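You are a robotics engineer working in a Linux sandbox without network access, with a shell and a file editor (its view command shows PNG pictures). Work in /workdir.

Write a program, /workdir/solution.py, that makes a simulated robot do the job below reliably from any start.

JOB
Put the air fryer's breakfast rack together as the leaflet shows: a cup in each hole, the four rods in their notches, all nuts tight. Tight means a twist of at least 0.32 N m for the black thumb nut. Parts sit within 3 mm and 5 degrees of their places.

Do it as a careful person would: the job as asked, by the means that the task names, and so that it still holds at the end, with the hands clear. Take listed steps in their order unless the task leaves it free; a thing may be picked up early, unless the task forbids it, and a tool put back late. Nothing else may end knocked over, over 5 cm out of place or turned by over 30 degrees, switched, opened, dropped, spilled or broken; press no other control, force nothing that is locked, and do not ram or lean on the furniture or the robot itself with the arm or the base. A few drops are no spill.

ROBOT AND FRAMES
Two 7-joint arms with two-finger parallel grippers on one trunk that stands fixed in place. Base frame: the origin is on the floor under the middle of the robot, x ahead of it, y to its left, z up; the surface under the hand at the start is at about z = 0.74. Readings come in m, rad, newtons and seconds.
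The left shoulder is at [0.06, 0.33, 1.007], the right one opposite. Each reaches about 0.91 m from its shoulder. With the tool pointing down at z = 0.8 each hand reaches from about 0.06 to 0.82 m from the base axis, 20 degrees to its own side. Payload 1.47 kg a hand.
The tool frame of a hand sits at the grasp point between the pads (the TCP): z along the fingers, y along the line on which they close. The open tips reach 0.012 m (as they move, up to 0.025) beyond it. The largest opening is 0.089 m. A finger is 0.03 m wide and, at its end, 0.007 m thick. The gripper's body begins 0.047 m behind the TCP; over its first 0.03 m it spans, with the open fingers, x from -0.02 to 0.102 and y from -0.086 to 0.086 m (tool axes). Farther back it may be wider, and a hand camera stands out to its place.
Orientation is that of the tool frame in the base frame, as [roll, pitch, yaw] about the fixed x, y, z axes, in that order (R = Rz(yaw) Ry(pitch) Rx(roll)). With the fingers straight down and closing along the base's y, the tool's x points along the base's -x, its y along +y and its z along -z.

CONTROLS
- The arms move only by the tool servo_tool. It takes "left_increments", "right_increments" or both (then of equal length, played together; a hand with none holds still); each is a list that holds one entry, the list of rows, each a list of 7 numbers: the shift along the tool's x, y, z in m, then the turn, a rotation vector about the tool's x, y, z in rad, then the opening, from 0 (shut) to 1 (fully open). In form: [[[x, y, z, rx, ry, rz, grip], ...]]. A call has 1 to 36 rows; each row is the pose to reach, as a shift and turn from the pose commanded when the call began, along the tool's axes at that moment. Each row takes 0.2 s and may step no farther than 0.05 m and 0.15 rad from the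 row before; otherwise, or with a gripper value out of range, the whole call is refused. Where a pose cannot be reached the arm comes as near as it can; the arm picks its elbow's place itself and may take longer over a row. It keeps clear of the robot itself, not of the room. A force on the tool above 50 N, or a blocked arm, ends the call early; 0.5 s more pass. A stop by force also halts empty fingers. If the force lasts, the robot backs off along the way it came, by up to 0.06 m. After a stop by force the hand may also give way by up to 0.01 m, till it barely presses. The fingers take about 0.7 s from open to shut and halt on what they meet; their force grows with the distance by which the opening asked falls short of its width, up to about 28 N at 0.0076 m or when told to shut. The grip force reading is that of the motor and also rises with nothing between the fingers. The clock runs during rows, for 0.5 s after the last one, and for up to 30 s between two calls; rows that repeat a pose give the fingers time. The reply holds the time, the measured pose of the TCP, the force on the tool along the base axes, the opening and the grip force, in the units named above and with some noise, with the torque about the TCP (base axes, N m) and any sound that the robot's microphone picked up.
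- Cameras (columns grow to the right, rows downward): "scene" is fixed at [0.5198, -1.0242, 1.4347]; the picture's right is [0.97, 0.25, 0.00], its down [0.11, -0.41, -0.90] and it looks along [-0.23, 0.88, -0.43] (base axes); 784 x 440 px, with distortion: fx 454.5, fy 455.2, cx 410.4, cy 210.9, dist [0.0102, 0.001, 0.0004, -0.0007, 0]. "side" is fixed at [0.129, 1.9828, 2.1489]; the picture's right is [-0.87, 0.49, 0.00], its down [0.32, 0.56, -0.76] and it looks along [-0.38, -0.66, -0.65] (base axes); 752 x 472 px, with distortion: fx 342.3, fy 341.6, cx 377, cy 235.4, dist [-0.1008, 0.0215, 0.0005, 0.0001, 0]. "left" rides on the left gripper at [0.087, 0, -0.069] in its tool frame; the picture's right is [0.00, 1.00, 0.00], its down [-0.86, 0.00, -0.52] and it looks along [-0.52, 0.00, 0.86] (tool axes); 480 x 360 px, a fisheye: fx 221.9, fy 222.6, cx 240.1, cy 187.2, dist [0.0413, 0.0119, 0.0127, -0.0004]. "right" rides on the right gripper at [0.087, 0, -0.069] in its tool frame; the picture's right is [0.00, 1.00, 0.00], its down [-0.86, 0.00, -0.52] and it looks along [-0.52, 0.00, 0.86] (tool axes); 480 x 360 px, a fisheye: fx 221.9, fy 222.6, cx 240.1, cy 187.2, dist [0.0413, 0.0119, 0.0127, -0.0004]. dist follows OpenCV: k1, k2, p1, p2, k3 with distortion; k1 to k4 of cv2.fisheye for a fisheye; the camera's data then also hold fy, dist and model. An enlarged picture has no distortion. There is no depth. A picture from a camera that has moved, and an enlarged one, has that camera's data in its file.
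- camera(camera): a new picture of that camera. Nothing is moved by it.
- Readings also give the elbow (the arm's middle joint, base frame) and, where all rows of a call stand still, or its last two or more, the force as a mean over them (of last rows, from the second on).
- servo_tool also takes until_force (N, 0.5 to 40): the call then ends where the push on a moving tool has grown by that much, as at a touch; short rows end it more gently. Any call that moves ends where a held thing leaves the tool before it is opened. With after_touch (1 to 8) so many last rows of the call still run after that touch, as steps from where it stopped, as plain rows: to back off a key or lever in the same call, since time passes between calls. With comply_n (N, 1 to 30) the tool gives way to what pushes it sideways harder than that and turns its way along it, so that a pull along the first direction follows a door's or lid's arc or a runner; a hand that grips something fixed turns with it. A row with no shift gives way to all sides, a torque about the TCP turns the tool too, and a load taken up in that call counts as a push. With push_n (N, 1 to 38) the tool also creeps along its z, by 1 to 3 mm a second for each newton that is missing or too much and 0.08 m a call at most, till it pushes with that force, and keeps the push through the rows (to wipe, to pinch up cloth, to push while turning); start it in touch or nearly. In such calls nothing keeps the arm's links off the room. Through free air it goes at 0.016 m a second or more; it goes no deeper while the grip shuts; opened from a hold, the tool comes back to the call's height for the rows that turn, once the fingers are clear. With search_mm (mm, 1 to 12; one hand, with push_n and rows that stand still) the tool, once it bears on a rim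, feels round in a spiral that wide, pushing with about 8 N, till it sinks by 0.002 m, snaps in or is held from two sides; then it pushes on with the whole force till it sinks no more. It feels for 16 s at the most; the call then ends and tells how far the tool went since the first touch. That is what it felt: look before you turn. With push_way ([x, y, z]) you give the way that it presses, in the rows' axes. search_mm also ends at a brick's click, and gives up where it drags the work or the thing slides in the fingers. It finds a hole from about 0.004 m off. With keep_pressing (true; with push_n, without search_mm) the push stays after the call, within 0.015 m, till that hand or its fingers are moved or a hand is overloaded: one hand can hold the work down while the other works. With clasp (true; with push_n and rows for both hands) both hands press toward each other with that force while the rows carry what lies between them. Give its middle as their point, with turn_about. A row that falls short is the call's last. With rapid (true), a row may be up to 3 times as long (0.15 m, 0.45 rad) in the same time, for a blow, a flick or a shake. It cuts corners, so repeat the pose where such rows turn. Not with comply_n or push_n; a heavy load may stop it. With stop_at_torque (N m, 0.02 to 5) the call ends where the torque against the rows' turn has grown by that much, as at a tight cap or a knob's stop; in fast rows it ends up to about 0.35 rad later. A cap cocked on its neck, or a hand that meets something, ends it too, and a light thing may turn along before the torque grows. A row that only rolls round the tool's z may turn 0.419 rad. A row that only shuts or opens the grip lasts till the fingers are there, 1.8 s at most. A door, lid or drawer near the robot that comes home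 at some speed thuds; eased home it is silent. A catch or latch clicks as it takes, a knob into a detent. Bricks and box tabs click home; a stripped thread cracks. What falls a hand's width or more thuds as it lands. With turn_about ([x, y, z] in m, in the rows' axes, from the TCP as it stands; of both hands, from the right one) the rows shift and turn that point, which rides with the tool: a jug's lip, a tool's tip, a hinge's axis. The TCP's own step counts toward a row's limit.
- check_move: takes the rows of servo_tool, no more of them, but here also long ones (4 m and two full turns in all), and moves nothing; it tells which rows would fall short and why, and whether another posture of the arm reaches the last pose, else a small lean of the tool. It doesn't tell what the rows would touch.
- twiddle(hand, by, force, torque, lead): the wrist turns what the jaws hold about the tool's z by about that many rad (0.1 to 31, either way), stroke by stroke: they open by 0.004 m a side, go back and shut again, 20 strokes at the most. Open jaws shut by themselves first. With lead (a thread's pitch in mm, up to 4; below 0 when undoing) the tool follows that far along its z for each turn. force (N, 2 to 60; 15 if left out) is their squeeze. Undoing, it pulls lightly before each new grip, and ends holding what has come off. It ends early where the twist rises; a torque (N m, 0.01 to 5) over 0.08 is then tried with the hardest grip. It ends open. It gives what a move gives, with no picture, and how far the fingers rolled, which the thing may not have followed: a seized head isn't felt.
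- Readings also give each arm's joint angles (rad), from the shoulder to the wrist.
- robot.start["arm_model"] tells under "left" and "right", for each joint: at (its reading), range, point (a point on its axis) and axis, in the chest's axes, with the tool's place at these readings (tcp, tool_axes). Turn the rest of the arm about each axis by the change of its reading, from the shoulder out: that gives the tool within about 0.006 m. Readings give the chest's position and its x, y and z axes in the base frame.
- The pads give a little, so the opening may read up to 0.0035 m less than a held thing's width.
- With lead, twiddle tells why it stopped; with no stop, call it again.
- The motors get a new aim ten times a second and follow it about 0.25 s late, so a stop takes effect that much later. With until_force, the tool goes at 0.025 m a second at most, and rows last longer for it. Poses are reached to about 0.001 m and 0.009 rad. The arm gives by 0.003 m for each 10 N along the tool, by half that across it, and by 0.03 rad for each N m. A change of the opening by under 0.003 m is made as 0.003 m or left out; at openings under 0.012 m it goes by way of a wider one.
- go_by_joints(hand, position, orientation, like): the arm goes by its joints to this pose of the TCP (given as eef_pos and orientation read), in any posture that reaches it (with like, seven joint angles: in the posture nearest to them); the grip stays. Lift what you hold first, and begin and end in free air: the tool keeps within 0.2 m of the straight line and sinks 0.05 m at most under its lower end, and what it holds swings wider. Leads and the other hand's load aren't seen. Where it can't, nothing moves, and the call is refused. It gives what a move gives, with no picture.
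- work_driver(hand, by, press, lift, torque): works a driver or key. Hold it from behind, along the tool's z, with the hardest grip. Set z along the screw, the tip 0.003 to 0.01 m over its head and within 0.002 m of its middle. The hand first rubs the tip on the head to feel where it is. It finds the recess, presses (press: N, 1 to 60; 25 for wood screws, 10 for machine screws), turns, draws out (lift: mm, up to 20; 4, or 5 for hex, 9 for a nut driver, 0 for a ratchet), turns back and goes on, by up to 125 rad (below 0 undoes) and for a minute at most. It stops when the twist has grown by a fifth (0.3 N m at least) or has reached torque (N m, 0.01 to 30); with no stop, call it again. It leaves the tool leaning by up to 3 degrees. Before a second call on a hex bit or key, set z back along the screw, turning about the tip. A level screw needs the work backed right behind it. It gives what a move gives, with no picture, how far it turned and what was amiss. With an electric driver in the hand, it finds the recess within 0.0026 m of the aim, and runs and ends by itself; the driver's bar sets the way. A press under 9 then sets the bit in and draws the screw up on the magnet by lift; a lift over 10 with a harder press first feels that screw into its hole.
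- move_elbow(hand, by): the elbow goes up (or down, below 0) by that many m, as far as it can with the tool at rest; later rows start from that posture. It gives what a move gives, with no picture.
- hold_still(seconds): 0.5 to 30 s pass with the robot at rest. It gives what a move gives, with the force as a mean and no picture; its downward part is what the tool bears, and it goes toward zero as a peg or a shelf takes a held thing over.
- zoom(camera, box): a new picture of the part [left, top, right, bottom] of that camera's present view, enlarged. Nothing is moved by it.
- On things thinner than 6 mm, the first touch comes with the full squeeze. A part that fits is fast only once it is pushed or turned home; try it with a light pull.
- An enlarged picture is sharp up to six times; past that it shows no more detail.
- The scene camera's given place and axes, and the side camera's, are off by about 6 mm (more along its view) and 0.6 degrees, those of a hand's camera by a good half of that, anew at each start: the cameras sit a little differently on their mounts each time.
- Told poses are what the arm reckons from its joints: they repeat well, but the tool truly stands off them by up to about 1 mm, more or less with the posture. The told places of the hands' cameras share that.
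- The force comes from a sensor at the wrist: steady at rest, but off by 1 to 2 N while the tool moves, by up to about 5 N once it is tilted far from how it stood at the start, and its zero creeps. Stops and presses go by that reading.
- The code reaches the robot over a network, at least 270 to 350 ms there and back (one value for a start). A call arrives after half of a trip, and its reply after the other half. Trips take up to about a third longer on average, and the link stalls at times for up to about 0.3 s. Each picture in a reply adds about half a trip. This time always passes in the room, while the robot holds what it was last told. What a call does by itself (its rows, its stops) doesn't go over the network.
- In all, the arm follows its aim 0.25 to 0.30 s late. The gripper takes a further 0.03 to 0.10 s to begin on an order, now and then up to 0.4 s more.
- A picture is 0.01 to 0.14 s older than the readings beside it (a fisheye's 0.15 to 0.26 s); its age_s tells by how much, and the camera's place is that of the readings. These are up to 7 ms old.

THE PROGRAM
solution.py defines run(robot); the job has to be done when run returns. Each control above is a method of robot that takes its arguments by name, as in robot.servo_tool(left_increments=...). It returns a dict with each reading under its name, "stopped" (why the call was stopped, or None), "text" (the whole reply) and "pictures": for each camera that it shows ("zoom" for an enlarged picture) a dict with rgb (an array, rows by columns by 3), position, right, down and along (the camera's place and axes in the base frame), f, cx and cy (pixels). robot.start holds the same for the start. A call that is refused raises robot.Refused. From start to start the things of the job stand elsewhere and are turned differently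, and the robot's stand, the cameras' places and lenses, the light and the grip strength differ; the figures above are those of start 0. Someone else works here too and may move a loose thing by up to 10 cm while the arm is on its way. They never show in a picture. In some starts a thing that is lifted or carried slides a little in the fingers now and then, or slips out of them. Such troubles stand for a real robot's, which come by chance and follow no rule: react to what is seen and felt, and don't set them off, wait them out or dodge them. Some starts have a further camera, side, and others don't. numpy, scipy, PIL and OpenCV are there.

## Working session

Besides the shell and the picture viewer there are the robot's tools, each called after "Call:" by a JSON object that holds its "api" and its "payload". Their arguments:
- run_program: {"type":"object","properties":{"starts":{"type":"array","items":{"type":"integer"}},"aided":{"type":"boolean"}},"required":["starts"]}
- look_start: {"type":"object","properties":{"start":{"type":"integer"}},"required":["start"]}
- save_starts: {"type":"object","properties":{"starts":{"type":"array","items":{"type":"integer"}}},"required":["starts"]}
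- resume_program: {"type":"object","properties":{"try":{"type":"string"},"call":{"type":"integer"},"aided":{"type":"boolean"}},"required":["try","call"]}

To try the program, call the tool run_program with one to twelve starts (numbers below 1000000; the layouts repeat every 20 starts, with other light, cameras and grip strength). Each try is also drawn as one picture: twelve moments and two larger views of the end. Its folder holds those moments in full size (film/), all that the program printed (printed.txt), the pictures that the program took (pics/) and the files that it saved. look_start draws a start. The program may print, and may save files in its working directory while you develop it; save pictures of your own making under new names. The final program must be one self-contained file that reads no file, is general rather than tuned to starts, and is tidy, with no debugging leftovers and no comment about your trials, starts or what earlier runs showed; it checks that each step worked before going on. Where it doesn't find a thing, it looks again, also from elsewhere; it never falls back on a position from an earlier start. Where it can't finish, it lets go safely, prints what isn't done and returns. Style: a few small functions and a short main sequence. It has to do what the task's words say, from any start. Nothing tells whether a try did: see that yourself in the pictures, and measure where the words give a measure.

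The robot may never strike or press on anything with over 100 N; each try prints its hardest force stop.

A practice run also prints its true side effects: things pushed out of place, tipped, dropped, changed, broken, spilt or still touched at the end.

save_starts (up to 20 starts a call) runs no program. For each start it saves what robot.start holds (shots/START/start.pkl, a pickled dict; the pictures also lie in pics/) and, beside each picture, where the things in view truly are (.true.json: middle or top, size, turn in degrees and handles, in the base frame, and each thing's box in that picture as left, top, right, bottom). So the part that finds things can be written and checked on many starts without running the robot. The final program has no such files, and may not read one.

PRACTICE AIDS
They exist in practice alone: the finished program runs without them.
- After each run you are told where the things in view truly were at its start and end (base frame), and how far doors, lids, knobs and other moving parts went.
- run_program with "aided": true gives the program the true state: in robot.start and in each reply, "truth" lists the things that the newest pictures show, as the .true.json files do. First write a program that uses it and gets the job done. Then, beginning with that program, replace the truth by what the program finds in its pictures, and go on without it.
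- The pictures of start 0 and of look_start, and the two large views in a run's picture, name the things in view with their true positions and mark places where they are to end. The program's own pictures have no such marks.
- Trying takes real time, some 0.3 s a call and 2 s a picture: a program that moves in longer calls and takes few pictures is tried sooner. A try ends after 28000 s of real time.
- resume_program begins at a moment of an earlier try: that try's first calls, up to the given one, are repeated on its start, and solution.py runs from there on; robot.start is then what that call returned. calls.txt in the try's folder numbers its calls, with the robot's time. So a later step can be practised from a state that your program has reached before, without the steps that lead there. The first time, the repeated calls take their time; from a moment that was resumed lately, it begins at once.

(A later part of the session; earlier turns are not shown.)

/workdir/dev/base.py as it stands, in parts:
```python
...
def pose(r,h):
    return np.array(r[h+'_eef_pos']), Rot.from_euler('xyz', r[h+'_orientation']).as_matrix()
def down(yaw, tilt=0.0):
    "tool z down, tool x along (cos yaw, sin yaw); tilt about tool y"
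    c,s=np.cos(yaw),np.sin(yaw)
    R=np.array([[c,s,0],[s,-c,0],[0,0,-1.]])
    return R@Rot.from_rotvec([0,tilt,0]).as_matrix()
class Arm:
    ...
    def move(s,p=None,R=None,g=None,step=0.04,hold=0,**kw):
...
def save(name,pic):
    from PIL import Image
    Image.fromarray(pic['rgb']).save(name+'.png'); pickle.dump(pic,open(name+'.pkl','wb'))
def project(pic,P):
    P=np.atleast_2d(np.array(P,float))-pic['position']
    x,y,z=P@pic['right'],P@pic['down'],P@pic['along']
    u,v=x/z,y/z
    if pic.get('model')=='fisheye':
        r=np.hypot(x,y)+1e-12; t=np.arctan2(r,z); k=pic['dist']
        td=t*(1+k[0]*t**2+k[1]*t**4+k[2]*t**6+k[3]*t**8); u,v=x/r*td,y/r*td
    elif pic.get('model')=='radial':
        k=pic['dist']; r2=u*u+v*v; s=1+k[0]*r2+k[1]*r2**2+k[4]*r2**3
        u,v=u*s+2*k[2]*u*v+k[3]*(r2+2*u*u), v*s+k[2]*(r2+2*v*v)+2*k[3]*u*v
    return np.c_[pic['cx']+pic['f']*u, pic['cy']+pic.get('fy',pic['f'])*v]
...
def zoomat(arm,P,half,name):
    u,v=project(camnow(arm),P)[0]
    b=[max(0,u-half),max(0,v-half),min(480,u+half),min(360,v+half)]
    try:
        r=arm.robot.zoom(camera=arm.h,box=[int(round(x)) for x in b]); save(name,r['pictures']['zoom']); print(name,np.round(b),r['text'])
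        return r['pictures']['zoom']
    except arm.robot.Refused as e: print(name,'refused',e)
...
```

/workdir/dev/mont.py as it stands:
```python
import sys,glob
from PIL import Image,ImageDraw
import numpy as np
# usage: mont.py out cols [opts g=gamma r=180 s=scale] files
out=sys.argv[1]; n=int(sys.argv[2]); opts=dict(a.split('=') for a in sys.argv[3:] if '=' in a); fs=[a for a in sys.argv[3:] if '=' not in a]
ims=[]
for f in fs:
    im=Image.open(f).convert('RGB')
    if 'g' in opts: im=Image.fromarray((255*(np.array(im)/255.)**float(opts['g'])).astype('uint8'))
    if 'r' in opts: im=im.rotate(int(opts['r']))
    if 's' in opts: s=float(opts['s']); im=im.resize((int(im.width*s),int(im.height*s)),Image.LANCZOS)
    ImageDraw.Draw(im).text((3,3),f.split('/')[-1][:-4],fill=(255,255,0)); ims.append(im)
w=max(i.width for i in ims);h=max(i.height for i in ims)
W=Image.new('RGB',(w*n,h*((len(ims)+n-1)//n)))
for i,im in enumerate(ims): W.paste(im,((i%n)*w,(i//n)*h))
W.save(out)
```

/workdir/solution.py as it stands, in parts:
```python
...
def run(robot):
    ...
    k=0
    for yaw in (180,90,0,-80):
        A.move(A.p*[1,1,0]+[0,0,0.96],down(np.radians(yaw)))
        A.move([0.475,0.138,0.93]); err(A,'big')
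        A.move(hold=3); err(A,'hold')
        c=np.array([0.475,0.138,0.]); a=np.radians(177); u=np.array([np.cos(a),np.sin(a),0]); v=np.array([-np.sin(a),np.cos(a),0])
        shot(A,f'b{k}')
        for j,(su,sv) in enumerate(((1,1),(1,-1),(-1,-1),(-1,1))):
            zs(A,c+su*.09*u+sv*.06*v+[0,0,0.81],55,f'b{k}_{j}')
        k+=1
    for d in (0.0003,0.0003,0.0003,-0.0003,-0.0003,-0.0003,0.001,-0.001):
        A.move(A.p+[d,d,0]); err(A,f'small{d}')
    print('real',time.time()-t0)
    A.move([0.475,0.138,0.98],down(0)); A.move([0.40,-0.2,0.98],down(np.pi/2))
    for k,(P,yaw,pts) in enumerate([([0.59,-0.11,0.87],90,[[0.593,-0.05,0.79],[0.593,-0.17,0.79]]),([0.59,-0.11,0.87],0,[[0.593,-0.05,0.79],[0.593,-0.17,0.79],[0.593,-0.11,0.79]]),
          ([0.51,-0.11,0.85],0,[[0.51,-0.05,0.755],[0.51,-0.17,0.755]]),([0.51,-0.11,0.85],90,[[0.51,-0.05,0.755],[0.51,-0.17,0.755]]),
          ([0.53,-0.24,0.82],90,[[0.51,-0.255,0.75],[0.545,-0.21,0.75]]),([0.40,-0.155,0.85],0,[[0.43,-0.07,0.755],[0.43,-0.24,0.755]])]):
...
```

View /tmp/a.png

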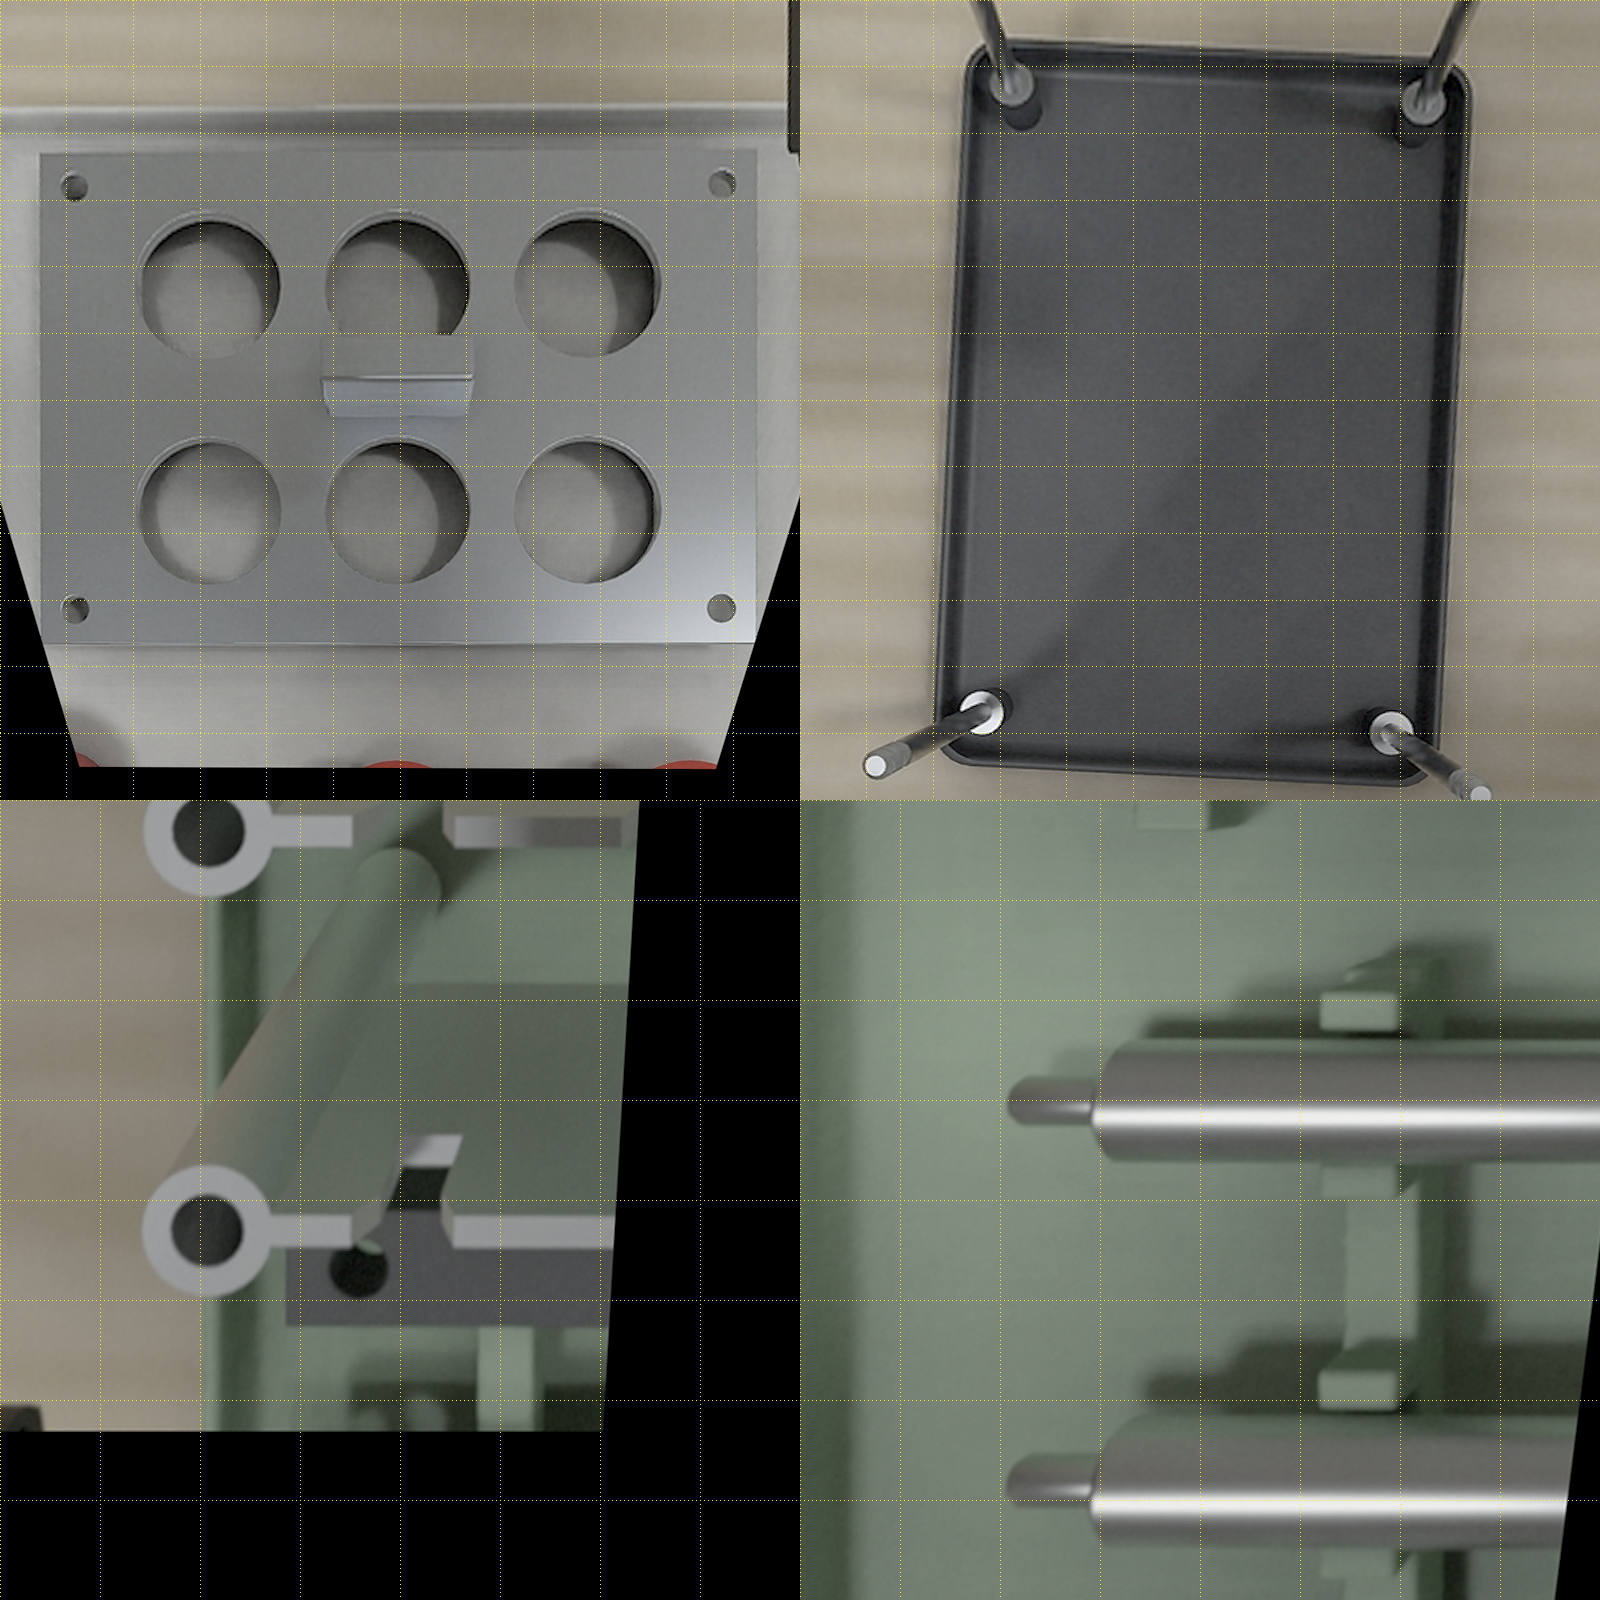

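```bash
cd /workdir; cat > dev/vis0.py <<'E'
import pickle,cv2,numpy as np
from scipy.spatial.transform import Rotation as Rot
from scipy.optimize import least_squares
class View:
    def __init__(s,pic):
        s.pic=pic; s.p=np.array(pic['position']); s.R=np.c_[pic['right'],pic['down'],pic['along']]
        u,_,vt=np.linalg.svd(s.R); s.R=u@vt
        s.img=cv2.GaussianBlur(np.sqrt(pic['rgb'].astype('f')+4)*16,(0,0),1.0)
    def cam(s,fix):
        return s.p+s.R@fix[:3], s.R@Rot.from_rotvec(fix[3:]).as_matrix()
    def px(s,P,fix):
        p,R=s.cam(fix); x,y,z=((P-p)@R).T; pic=s.pic
        if pic.get('model')=='fisheye':
            r=np.hypot(x,y)+1e-12; t=np.arctan2(r,z); k=pic['dist']
            td=t*(1+k[0]*t**2+k[1]*t**4+k[2]*t**6+k[3]*t**8); u,v=x/r*td,y/r*td
        else: z=np.maximum(z,1e-3); u,v=x/z,y/z
        return np.c_[pic['cx']+pic['f']*u, pic['cy']+pic.get('fy',pic['f'])*v]
def circle(c,r,n=24,a0=0,a1=2*np.pi):
    a=a0+(np.arange(n)+.5)/n*(a1-a0); z=0*a
    return np.c_[np.array(c)+r*np.c_[np.cos(a),np.sin(a),z], -np.sin(a),np.cos(a),z]
def line(a,b,n=10):
    a,b=np.array(a,float),np.array(b,float); t=(np.arange(n)[:,None]+.5)/n
    return np.c_[a+t*(b-a),np.tile((b-a)/np.linalg.norm(b-a),(n,1))]
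def barrel(a,b,r,eye,n=10):
    a,b=np.array(a,float),np.array(b,float); d=(b-a)/np.linalg.norm(b-a); e=eye-a; e=e-d*(e@d); D=np.linalg.norm(e); e/=D
    c=min(r/D,.99); s=np.sqrt(1-c*c); w=np.cross(d,e)
    return np.vstack([line(a+o,b+o,n) for o in (r*(c*e+s*w),r*(c*e-s*w))])
def T(x,y,z,yaw,pitch=0,roll=0):
    return np.array([x,y,z]),Rot.from_euler('xyz',[roll,pitch,yaw]).as_matrix()
def edges(view,model,pose,fix):
    p,R=pose; eye=(view.cam(fix)[0]-p)@R
    E=model(eye); P=E[:,:3]@R.T+p
    return P,E[:,3:6]@R.T
def match(view,P,D,fix,w):
    q=view.px(P,fix); t=view.px(P+1e-4*D,fix)-q; t/=np.linalg.norm(t,axis=1)[:,None]+1e-12; n=np.c_[-t[:,1],t[:,0]]
    s=np.arange(-w-1,w+1.01,.5)
    prof=0
    for o in (-1.5,0,1.5):
        g=(q[:,None]+o*t[:,None]+s[None,:,None]*n[:,None]).astype('f')
        prof=prof+cv2.remap(view.img,g[...,0],g[...,1],cv2.INTER_LINEAR,borderMode=cv2.BORDER_REPLICATE)/3
    d=np.linalg.norm(prof[:,2:]-prof[:,:-2],axis=2); s=s[1:-1]
    pk=(d[:,1:-1]>=d[:,2:])&(d[:,1:-1]>d[:,:-2])
    k=np.argmax(pk*np.minimum(d[:,1:-1],15)*np.exp(-.5*(s[1:-1]/(.7*w))**2),axis=1)+1; i=np.arange(len(q))
    a,b,c=d[i,k-1],d[i,k],d[i,k+1]; off=s[k]+.25*(a-c)/np.minimum(a-2*b+c,-1e-6)
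    h,wd=view.img.shape[:2]
    ok=pk[i,k-1]&(b>2.5)&(q[:,0]>3)&(q[:,0]<wd-4)&(q[:,1]>3)&(q[:,1]<h-4)
    return q+n*np.clip(off,-w,w)[:,None],n,ok*np.minimum(b/8,1)
def solve(build,x0,scale,ws=(25,15,8,4,3,2.5),prior=None,verbose=True):
    "build(x)-> list of (view,P,D,fix)"
    x=np.array(x0,float); x0=x.copy(); scale=np.array(scale,float)
    for w in ws:
        M=[match(v,P,D,f,w) for v,P,D,f in build(x)]
        def res(x):
            return np.concatenate([((v.px(P,f)-q)*n).sum(1)[wt>0]*wt[wt>0] for (v,P,D,f),(q,n,wt) in zip(build(x),M)]+[(x-x0)/scale*.3])
        r=least_squares(res,x,x_scale=scale,loss='cauchy',f_scale=max(.5,w/6),max_nfev=12,diff_step=None); x=r.x
    e=r.fun[:-len(x)]
    if verbose: print('n',len(e),'med',np.median(abs(e)).round(2),'inl',np.mean(abs(e)<1).round(2))
    return x
def draw(items,name,cols=4,s=1):
    ims=[]
    for v,P,D,f in items:
        im=(255*(v.pic['rgb']/255.)**0.6).astype('uint8')
        if s!=1: im=cv2.resize(im,None,fx=s,fy=s)
        for q in (v.px(P,f)+.5)*s-.5:
            if abs(q).max()<2000: cv2.circle(im,(int(q[0]*8),int(q[1]*8)),6,(255,255,0),-1,cv2.LINE_AA,3)
        c=np.zeros((int(480*s),int(480*s),3),'uint8'); c[:im.shape[0],:im.shape[1]]=im; ims.append(c)
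    while len(ims)%cols: ims.append(ims[0]*0)
    cv2.imwrite(name,np.vstack([np.hstack(ims[i:i+cols]) for i in range(0,len(ims),cols)])[...,::-1])
def load(r,n): return View(pickle.load(open(f'/workdir/runs/{r}/{n}.pkl','rb')))
E
cat > /tmp/f1.py <<'E'
exec(open('/workdir/dev/vis0.py').read())
np.set_printoptions(precision=2,suppress=True,linewidth=160)
V=[load('004_start0',f'b{k}_{j}') for k in range(4) for j in range(4)]
def base(d):
    a,b,zc,rc,rp,zt,rt=d
    def m(eye):
        E=[]
        for sx in(1,-1):
            for sy in(1,-1):
                x,y=sx*a,sy*b
                E+=[circle([x,y,zc],rc),barrel([x,y,zc+.01],[x,y,.085],rp,eye,14),circle([x,y,zt],rt,16)]
        return np.vstack(E)
    return m
d0=[.092,.06,.018,.0065,.003,.1,.0025]
def build(x,d=None):
    return [(v,*edges(v,base(x[9:] if len(x)>9 else d0),T(x[0],x[1],.74,x[2]),x[3:9]),x[3:9]) for v in V]
x=solve(build,[.475,.138,np.radians(177),0,0,0,0,0,0],[.003]*2+[.02]+[.004]*3+[.007]*3)
print(x*1e3)
x=solve(build,[*x,*d0],[.003]*2+[.02]+[.004]*3+[.007]*3+[.002]*5+[1e-6,.002],ws=(6,4,3,2.5))
print(x*1e3); np.save('/tmp/fixR.npy',x[3:9])
draw(build(x)[:8],'/tmp/a.png')
# per-view base pose with the common fix
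for k in range(4):
    def b2(y): return [(v,*edges(v,base(x[9:]),T(y[0],y[1],y[3],y[2]),x[3:9]),x[3:9]) for v in V[4*k:4*k+4]]
    y=solve(b2,[*x[:3],.74],[.003,.003,.02,.003],ws=(4,3,2.5)); print(y*1e3)
E
time python3 /tmp/f1.py
```

```text
n 999 med 0.54 inl 0.76
[ 474.77  137.89 3126.53   -3.87   -2.19   -0.55    0.19   18.8   -33.37]
n 1013 med 0.32 inl 0.91
[ 474.79  137.83 3245.08  -13.94   -1.25    2.98    0.24   79.43 -135.26   90.29   58.93   19.74    6.28    2.82  100.      1.96]
n 262 med 0.27 inl 0.93
[ 474.81  137.85 3245.06  739.9 ]
n 246 med 0.27 inl 0.88
[ 474.77  137.84 3244.98  739.99]
n 257 med 0.37 inl 0.9
[ 474.76  137.83 3245.24  739.94]
n 250 med 0.27 inl 0.91
[ 474.81  137.78 3245.13  740.19]
real	0m11.489s
user	0m16.595s
sys	0m0.172s
```

View /tmp/a.png

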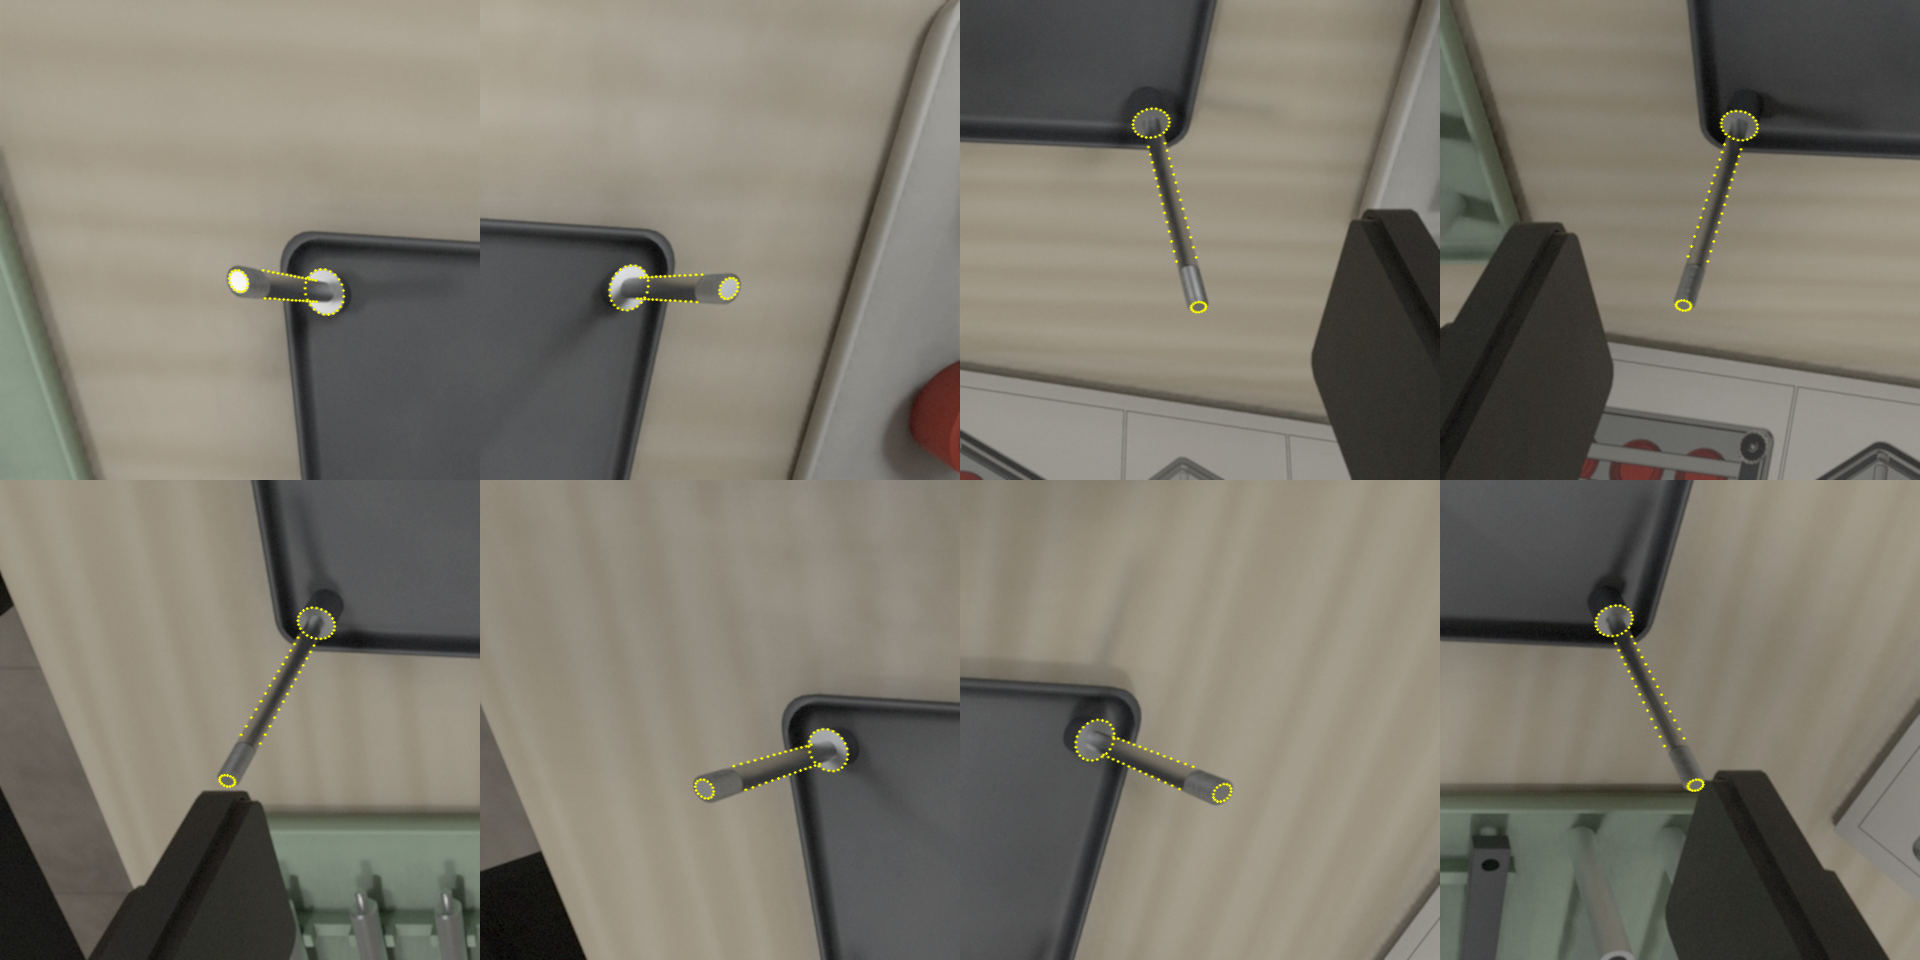

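```bash
cd /workdir; cat > solution.py <<'E'
exec(open('/workdir/dev/base.py').read())
def zs(a,P,half,name):
    pic=zoomat(a,P,half,name)
    if pic is not None:
        pic['tcp']=pose(a.r,a.h); pickle.dump(pic,open(name+'.pkl','wb'))
def run(robot):
    L=Arm(robot,'left'); A=Arm(robot,'right')
    c=np.array([0.475,0.138,0.]); a=np.radians(177); u=np.array([np.cos(a),np.sin(a),0]); v=np.array([-np.sin(a),np.cos(a),0])
    L.move([0.35,0.45,1.05])
    for arm,views in ((A,((180,[-0.0,0.04,0.93]),(90,[0.05,-0.02,0.97]),(0,[-0.03,-0.04,0.92]))),(L,((180,[-0.0,0.04,0.93]),(270,[0.05,0.02,0.97]),(0,[-0.03,-0.04,0.92])))):
        for k,(yaw,o) in enumerate(views):
            arm.move(arm.p*[1,1,0]+[0,0,0.99],down(np.radians(yaw)))
            arm.move(c+o,hold=1)
            zs(arm,c+[0,0,0.78],130,f'{arm.h}{k}')
            for j,(su,sv) in enumerate(((1,1),(1,-1),(-1,-1),(-1,1))):
                zs(arm,c+su*.09*u+sv*.06*v+[0,0,0.80],55,f'{arm.h}{k}_{j}')
        if arm is A: A.move([0.4,-0.3,1.0])
    L.move([0.45,0.3,0.98])
    for k,(P,yaw) in enumerate((([0.52,0.415,0.88],0),([0.55,0.45,0.84],-90))):
        L.move(P[:2]+[0.92],down(np.radians(yaw))); L.move(P,hold=1); zs(L,[0.55,0.415,0.76],135,f'p{k}'); zs(L,[0.55,0.415,0.76],50,f'ph{k}');zs(L,[0.425,0.415,0.76],50,f'c{k}')
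    # gripper seen from the side
    L.move([0.4,0.30,1.0],down(np.radians(-90)))
    A.move([0.4,-0.02,0.98],down(0),g=0.2)
    L.move([0.4,0.16,1.0],down(np.radians(-90),0.0)); L.move([0.4,0.20,0.98],down(np.radians(-90),0.0))
    L.move([0.4,0.25,1.02],down(np.radians(0),0.0)); L.move([0.4,0.25,1.02],down(np.radians(90),0.0))
    L.move([0.4,0.16,0.97],down(np.radians(90),-0.9),hold=1)
    for k,(yaw,g) in enumerate(((0,0.2),(-90,0.2),(-90,0.6))):
        A.move(R=down(np.radians(yaw)),g=g,hold=3)
        pic=zoomat(L,A.p+[0,0,0.04],90,f'g{k}'); pic['other']=pose(A.r,'right'); pickle.dump(pic,open(f'g{k}.pkl','wb'))
E
```

```text
(no output)
```

Call:
{"api": "run_program", "payload": {"starts": [0]}}

```text
start 0: the program ran to its end; ended at 100 s after 68 calls; force stops 0; side effects: none; picture: runs/005_start0/film.png
truly, at the start (base frame, m): rack base middle [0.475, 0.138, 0.79], turned 177.0 degrees; cup plate middle [0.55, 0.415, 0.766], turned -90.0 degrees; egg cup middle [0.433, 0.519, 0.759], turned -143.0 degrees; egg cup middle [0.425, 0.415, 0.759], turned -90.0 degrees; egg cup middle [0.425, 0.339, 0.759], turned -90.0 degrees; egg cup middle [0.351, 0.491, 0.759], turned -90.0 degrees; egg cup middle [0.351, 0.415, 0.759], turned -90.0 degrees; egg cup middle [0.351, 0.339, 0.759], turned -90.0 degrees; side frame middle [0.613, -0.11, 0.775], turned -90.0 degrees; keeper bar middle [0.531, -0.11, 0.756], turned -90.0 degrees; side frame middle [0.573, -0.11, 0.775], turned -90.0 degrees; keeper bar middle [0.493, -0.11, 0.756], turned -90.0 degrees; sausage rod middle [0.452, -0.155, 0.758], turned 0.0 degrees; sausage rod middle [0.414, -0.155, 0.758], turned 0.0 degrees; sausage rod middle [0.376, -0.155, 0.758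], turned 0.0 degrees; sausage rod middle [0.338, -0.155, 0.758], turned 0.0 degrees
truly, at the end (base frame, m): rack base middle [0.475, 0.138, 0.79], turned 177.0 degrees; cup plate middle [0.55, 0.415, 0.766], turned -90.0 degrees; egg cup middle [0.433, 0.519, 0.759], turned -143.0 degrees; egg cup middle [0.425, 0.415, 0.759], turned -90.0 degrees; egg cup middle [0.425, 0.339, 0.759], turned -90.0 degrees; egg cup middle [0.351, 0.491, 0.759], turned -90.0 degrees; egg cup middle [0.351, 0.415, 0.759], turned -90.0 degrees; egg cup middle [0.351, 0.339, 0.759], turned -90.0 degrees; side frame middle [0.613, -0.11, 0.775], turned -90.0 degrees; keeper bar middle [0.531, -0.11, 0.756], turned -90.0 degrees; side frame middle [0.573, -0.11, 0.775], turned -90.0 degrees; keeper bar middle [0.493, -0.11, 0.756], turned -90.0 degrees; sausage rod middle [0.452, -0.155, 0.758], turned 0.0 degrees; sausage rod middle [0.414, -0.155, 0.758], turned 0.0 degrees; sausage rod middle [0.376, -0.155, 0.758], turned 0.0 degrees; sausage rod middle [0.338, -0.155, 0.758], turned 0.0 degrees
it has an f, cx and cy of its own
right1_0 [ 75. 117. 185. 227.] 3.26 times; it has an f, cx and cy of its own
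right1_1 [ 61.  21. 171. 131.] 2.44 times; it has an f, cx and cy of its own
right1_2 [227.  21. 337. 131.] 3.13 times; it has an f, cx and cy of its own
right1_3 [215. 123. 325. 233.] 4.11 times; it has an f, cx and cy of its own
right2 [ 69.   0. 329. 255.] 1.25 times; it has an f, cx and cy of its own
right2_0 [199. 160. 309. 270.] 4.09 times; it has an f, cx and cy of its own
right2_1 [ 92. 154. 202. 264.] 3.47 times; it has an f, cx and cy of its own
right2_2 [ 71.   0. 181.  85.] 2.43 times; it has an f, cx and cy of its own
right2_3 [217.   0. 327.  83.] 3.33 times; it has an f, cx and cy of its own
left0 [ 72.  19. 332. 279.] 1.32 times; it has an f, cx and cy of its own
left0_0 [ 78.   9. 188. 119.] 2.49 times; it has an f, cx and cy of its own
left0_1 [213.   9. 323. 119.] 3.03 times; it has an f, cx and cy of its own
left0_2 [197. 173. 307. 283.] 4.04 times; it has an f, cx and cy of its own
left0_3 [100. 168. 210. 278.] 3.50 times; it has an f, cx and cy of its own
left1 [151.   0. 411. 252.] 1.25 times; it has an f, cx and cy of its own
left1_0 [311.  30. 421. 140.] 2.49 times; it has an f, cx and cy of its own
left1_1 [289. 122. 399. 232.] 3.37 times; it has an f, cx and cy of its own
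left1_2 [150. 115. 260. 225.] 4.05 times; it has an f, cx and cy of its own
left1_3 [149.  12. 259. 122.] 3.03 times; it has an f, cx and cy of its own
left2 [ 68.   0. 328. 254.] 1.25 times; it has an f, cx and cy of its own
left2_0 [199. 159. 309. 269.] 4.10 times; it has an f, cx and cy of its own
left2_1 [ 92. 153. 202. 263.] 3.47 times; it has an f, cx and cy of its own
left2_2 [ 69.   0. 179.  85.] 2.40 times; it has an f, cx and cy of its own
left2_3 [216.   0. 326.  82.] 3.34 times; it has an f, cx and cy of its own
p0 [104.   0. 374. 264.] 1.24 times; it has an f, cx and cy of its own
ph0 [189.  79. 289. 179.] 4.38 times; it has an f, cx and cy of its own
c0 [189. 185. 289. 285.] 4.46 times; it has an f, cx and cy of its own
p1 [104.   4. 374. 274.] 1.26 times; it has an f, cx and cy of its own
ph1 [189.  89. 289. 189.] 4.45 times; it has an f, cx and cy of its own
c1 [341.  95. 441. 195.] 2.81 times; it has an f, cx and cy of its own
g0 [150. 181. 330. 360.] 2.08 times; it has an f, cx and cy of its own
g1 [150. 181. 330. 360.] 2.08 times; it has an f, cx and cy of its own
g2 [150. 181. 330. 360.] 2.08 times; it has an f, cx and cy of its own
```

```bash
cd /workdir; cat > /tmp/f1.py <<'E'
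exec(open('/workdir/dev/vis0.py').read())
np.set_printoptions(precision=2,suppress=True,linewidth=160)
def base(d):
    a,b,zc,rc,rp,zt,rt=d
    def m(eye):
        E=[]
        for sx in(1,-1):
            for sy in(1,-1):
                x,y=sx*a,sy*b
                E+=[circle([x,y,zc],rc),barrel([x,y,zc+.01],[x,y,.085],rp,eye,14),circle([x,y,zt],rt,16)]
        return np.vstack(E)
    return m
d0=[.092,.06,.018,.0065,.003,.1,.002]
for h in('right','left'):
    V=[load('005_start0',f'{h}{k}_{j}') for k in range(3) for j in range(4)]
    def build(x,d=None):
        return [(v,*edges(v,base(x[9:] if len(x)>9 else d0),T(x[0],x[1],.74,x[2]),x[3:9]),x[3:9]) for v in V]
    x=solve(build,[.475,.138,np.radians(177),0,0,0,0,0,0],[.003]*2+[.02]+[.004]*3+[.007]*3)
    print(x*1e3); np.save(f'/tmp/fix_{h}.npy',x[3:9])
    x2=solve(build,[*x,*d0],[.003]*2+[.02]+[.004]*3+[.007]*3+[.002]*5+[1e-6,.002],ws=(6,4,3,2.5))
    print(x2*1e3); 
    V=[load('005_start0',f'{h}{k}') for k in range(3)]
    x=solve(build,[.475,.138,np.radians(177),0,0,0,0,0,0],[.003]*2+[.02]+[.004]*3+[.007]*3,ws=(12,8,4,3,2.5))
    print('wide',x*1e3)
E
python3 /tmp/f1.py; cd runs/005_start0;  python3 ../../dev/mont.py /tmp/a.png 3 g=0.5 g?.png p1.png ph1.png c1.png
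```

```text
n 740 med 0.48 inl 0.83
[ 474.85  137.89 3102.03   -1.7    -2.5    -1.05    0.2     6.78  -12.09]
n 742 med 0.34 inl 0.88
[ 474.83  137.88 3101.67   -1.72   -2.38   -0.82    0.36    6.34  -11.85   91.83   59.93   18.36    6.37    2.85  100.      2.  ]
n 766 med 0.48 inl 0.76
wide [ 474.77  137.96 3113.43   -2.59   -2.89   -1.49   -1.65   13.27  -21.61]
n 437 med 0.74 inl 0.61
[ 475.64  137.69 3070.01   -1.7    -0.79    3.08   -2.72   -0.64   25.3 ]
n 456 med 0.48 inl 0.69
[ 475.34  137.64 3067.59   -1.22   -1.84    0.91  -10.04   -2.1    24.25   92.89   60.58   20.59    6.39    3.08  100.      2.05]
n 641 med 0.7 inl 0.63
wide [ 473.82  137.6  3063.37   -2.79    3.16    5.56   16.64    1.47   33.48]
```

View /tmp/a.png

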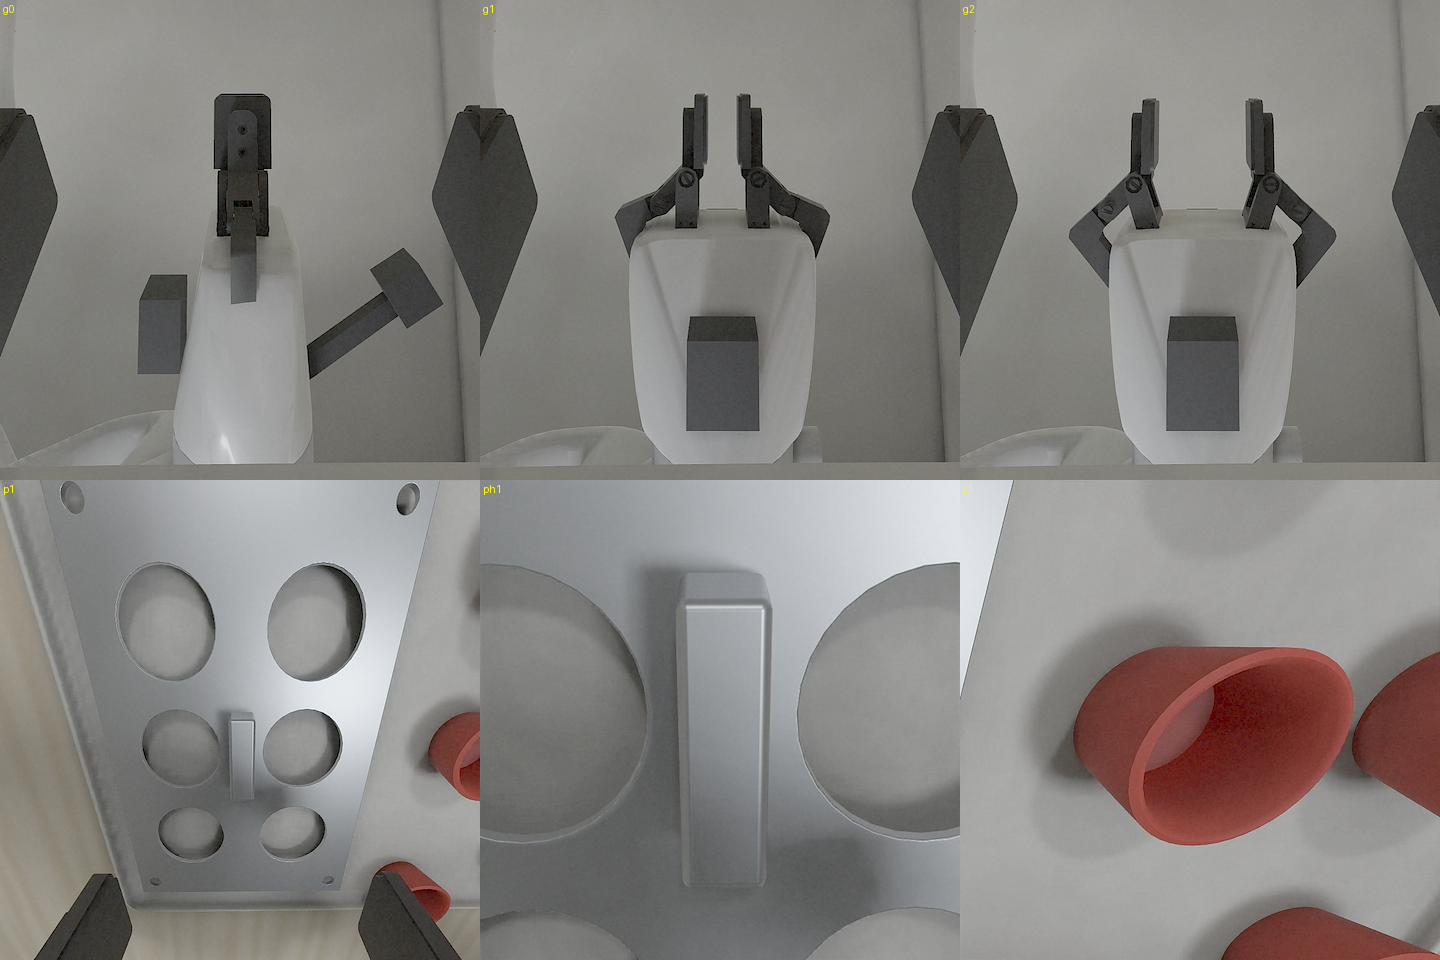

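```bash
cd /workdir; cat > /tmp/f2.py <<'E'
exec(open('/workdir/dev/vis0.py').read())
np.set_printoptions(precision=2,suppress=True,linewidth=160)
def rrect(a,b,z,r,n=20):
    E=[line([-a+r,s*b,z],[a-r,s*b,z],n) for s in(1,-1)]+[line([s*a,-b+r,z],[s*a,b-r,z],n) for s in(1,-1)]
    if r: E+=[circle([sx*(a-r),sy*(b-r),z],r,4,k*np.pi/2,(k+1)*np.pi/2) for k,(sx,sy) in enumerate(((1,1),(-1,1),(-1,-1),(1,-1)))]
    return np.vstack(E)
def base(d,out=1,posts=1):
    a,b,zc,rc,rp,zt,rt,A,B,Z,RR=d
    def m(eye):
        E=[rrect(A,B,Z,RR,40)] if out else []
        for sx in(1,-1):
            for sy in(1,-1):
                x,y=sx*a,sy*b
                if posts: E+=[circle([x,y,zc],rc),barrel([x,y,zc+.01],[x,y,.098],rp,eye,14),circle([x,y,zt],rt,16)]
        return np.vstack(E)
    return m
d0=[.092,.06,.018,.0065,.003,.1,.002,.107,.075,.008,.012]
fix={}
for h in('right','left'):
    V=[load('005_start0',f'{h}{k}') for k in range(3)]
    o,p=1,0
    def build(x):
        return [(v,*edges(v,base(x[9:] if len(x)>9 else d0,o,p),T(x[0],x[1],.74,x[2]),x[3:9]),x[3:9]) for v in V]
    S=[.003]*2+[.02]+[.004]*3+[.007]*3
    x=solve(build,[.475,.138,np.radians(177),0,0,0,0,0,0],S,ws=(14,10,6,4)); print(x*1e3)
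    o,p=0,1
    x=solve(build,x,S,ws=(8,6,4,3)); print(x*1e3)
    V=[load('005_start0',f'{h}{k}_{j}') for k in range(3) for j in range(4)]
    x=solve(build,x,S,ws=(12,8,6,4,3,3,3)); print(x*1e3); fix[h]=x[3:9]
    o=1
    x2=solve(build,[*x,*d0],S+[1e-7,1e-7]+[.002]*3+[1e-7]+[.002]*5,ws=(8,6,4,3,2.5)); print(x2*1e3)
draw(build(x2)[:8],'/tmp/a.png')
pickle.dump(fix,open('/tmp/fix.pkl','wb'))
E
python3 /tmp/f2.py
```

```text
n 527 med 0.54 inl 0.68
[ 475.02  136.67 3023.58   -0.38   -1.59   -0.19  -18.53  -15.49   68.06]
n 778 med 0.49 inl 0.77
[ 474.79  137.91 3109.32   -2.25   -2.83   -1.49   -1.99   11.14  -18.11]
n 745 med 0.46 inl 0.82
[ 474.86  137.88 3102.17   -1.71   -2.5    -1.06    0.19    6.88  -12.19]
n 1184 med 0.3 inl 0.93
[ 474.82  137.88 3100.73   -1.67   -2.44   -1.12   -0.13    6.23  -10.96   92.     60.     18.22    6.37    2.88  100.      2.    106.71   73.62   12.31
   11.18]
n 527 med 0.4 inl 0.78
[ 477.45  138.5  3120.4    10.2    -4.35    1.62  -17.26  -26.65  -49.12]
n 625 med 0.99 inl 0.5
[ 478.56  138.71 3109.26    7.01   -5.51    1.41  -28.46  -23.    -38.62]
n 450 med 0.85 inl 0.57
[ 479.06  138.57 3110.24    4.78   -0.57    2.34   -4.76  -13.53  -33.71]
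n 868 med 0.71 inl 0.63
[ 478.13  138.48 3119.26    5.     -2.22    2.59  -11.49  -13.07  -43.05   92.     60.     19.88    6.22    1.91  100.      2.38  106.4    74.58    9.3
   12.67]
```

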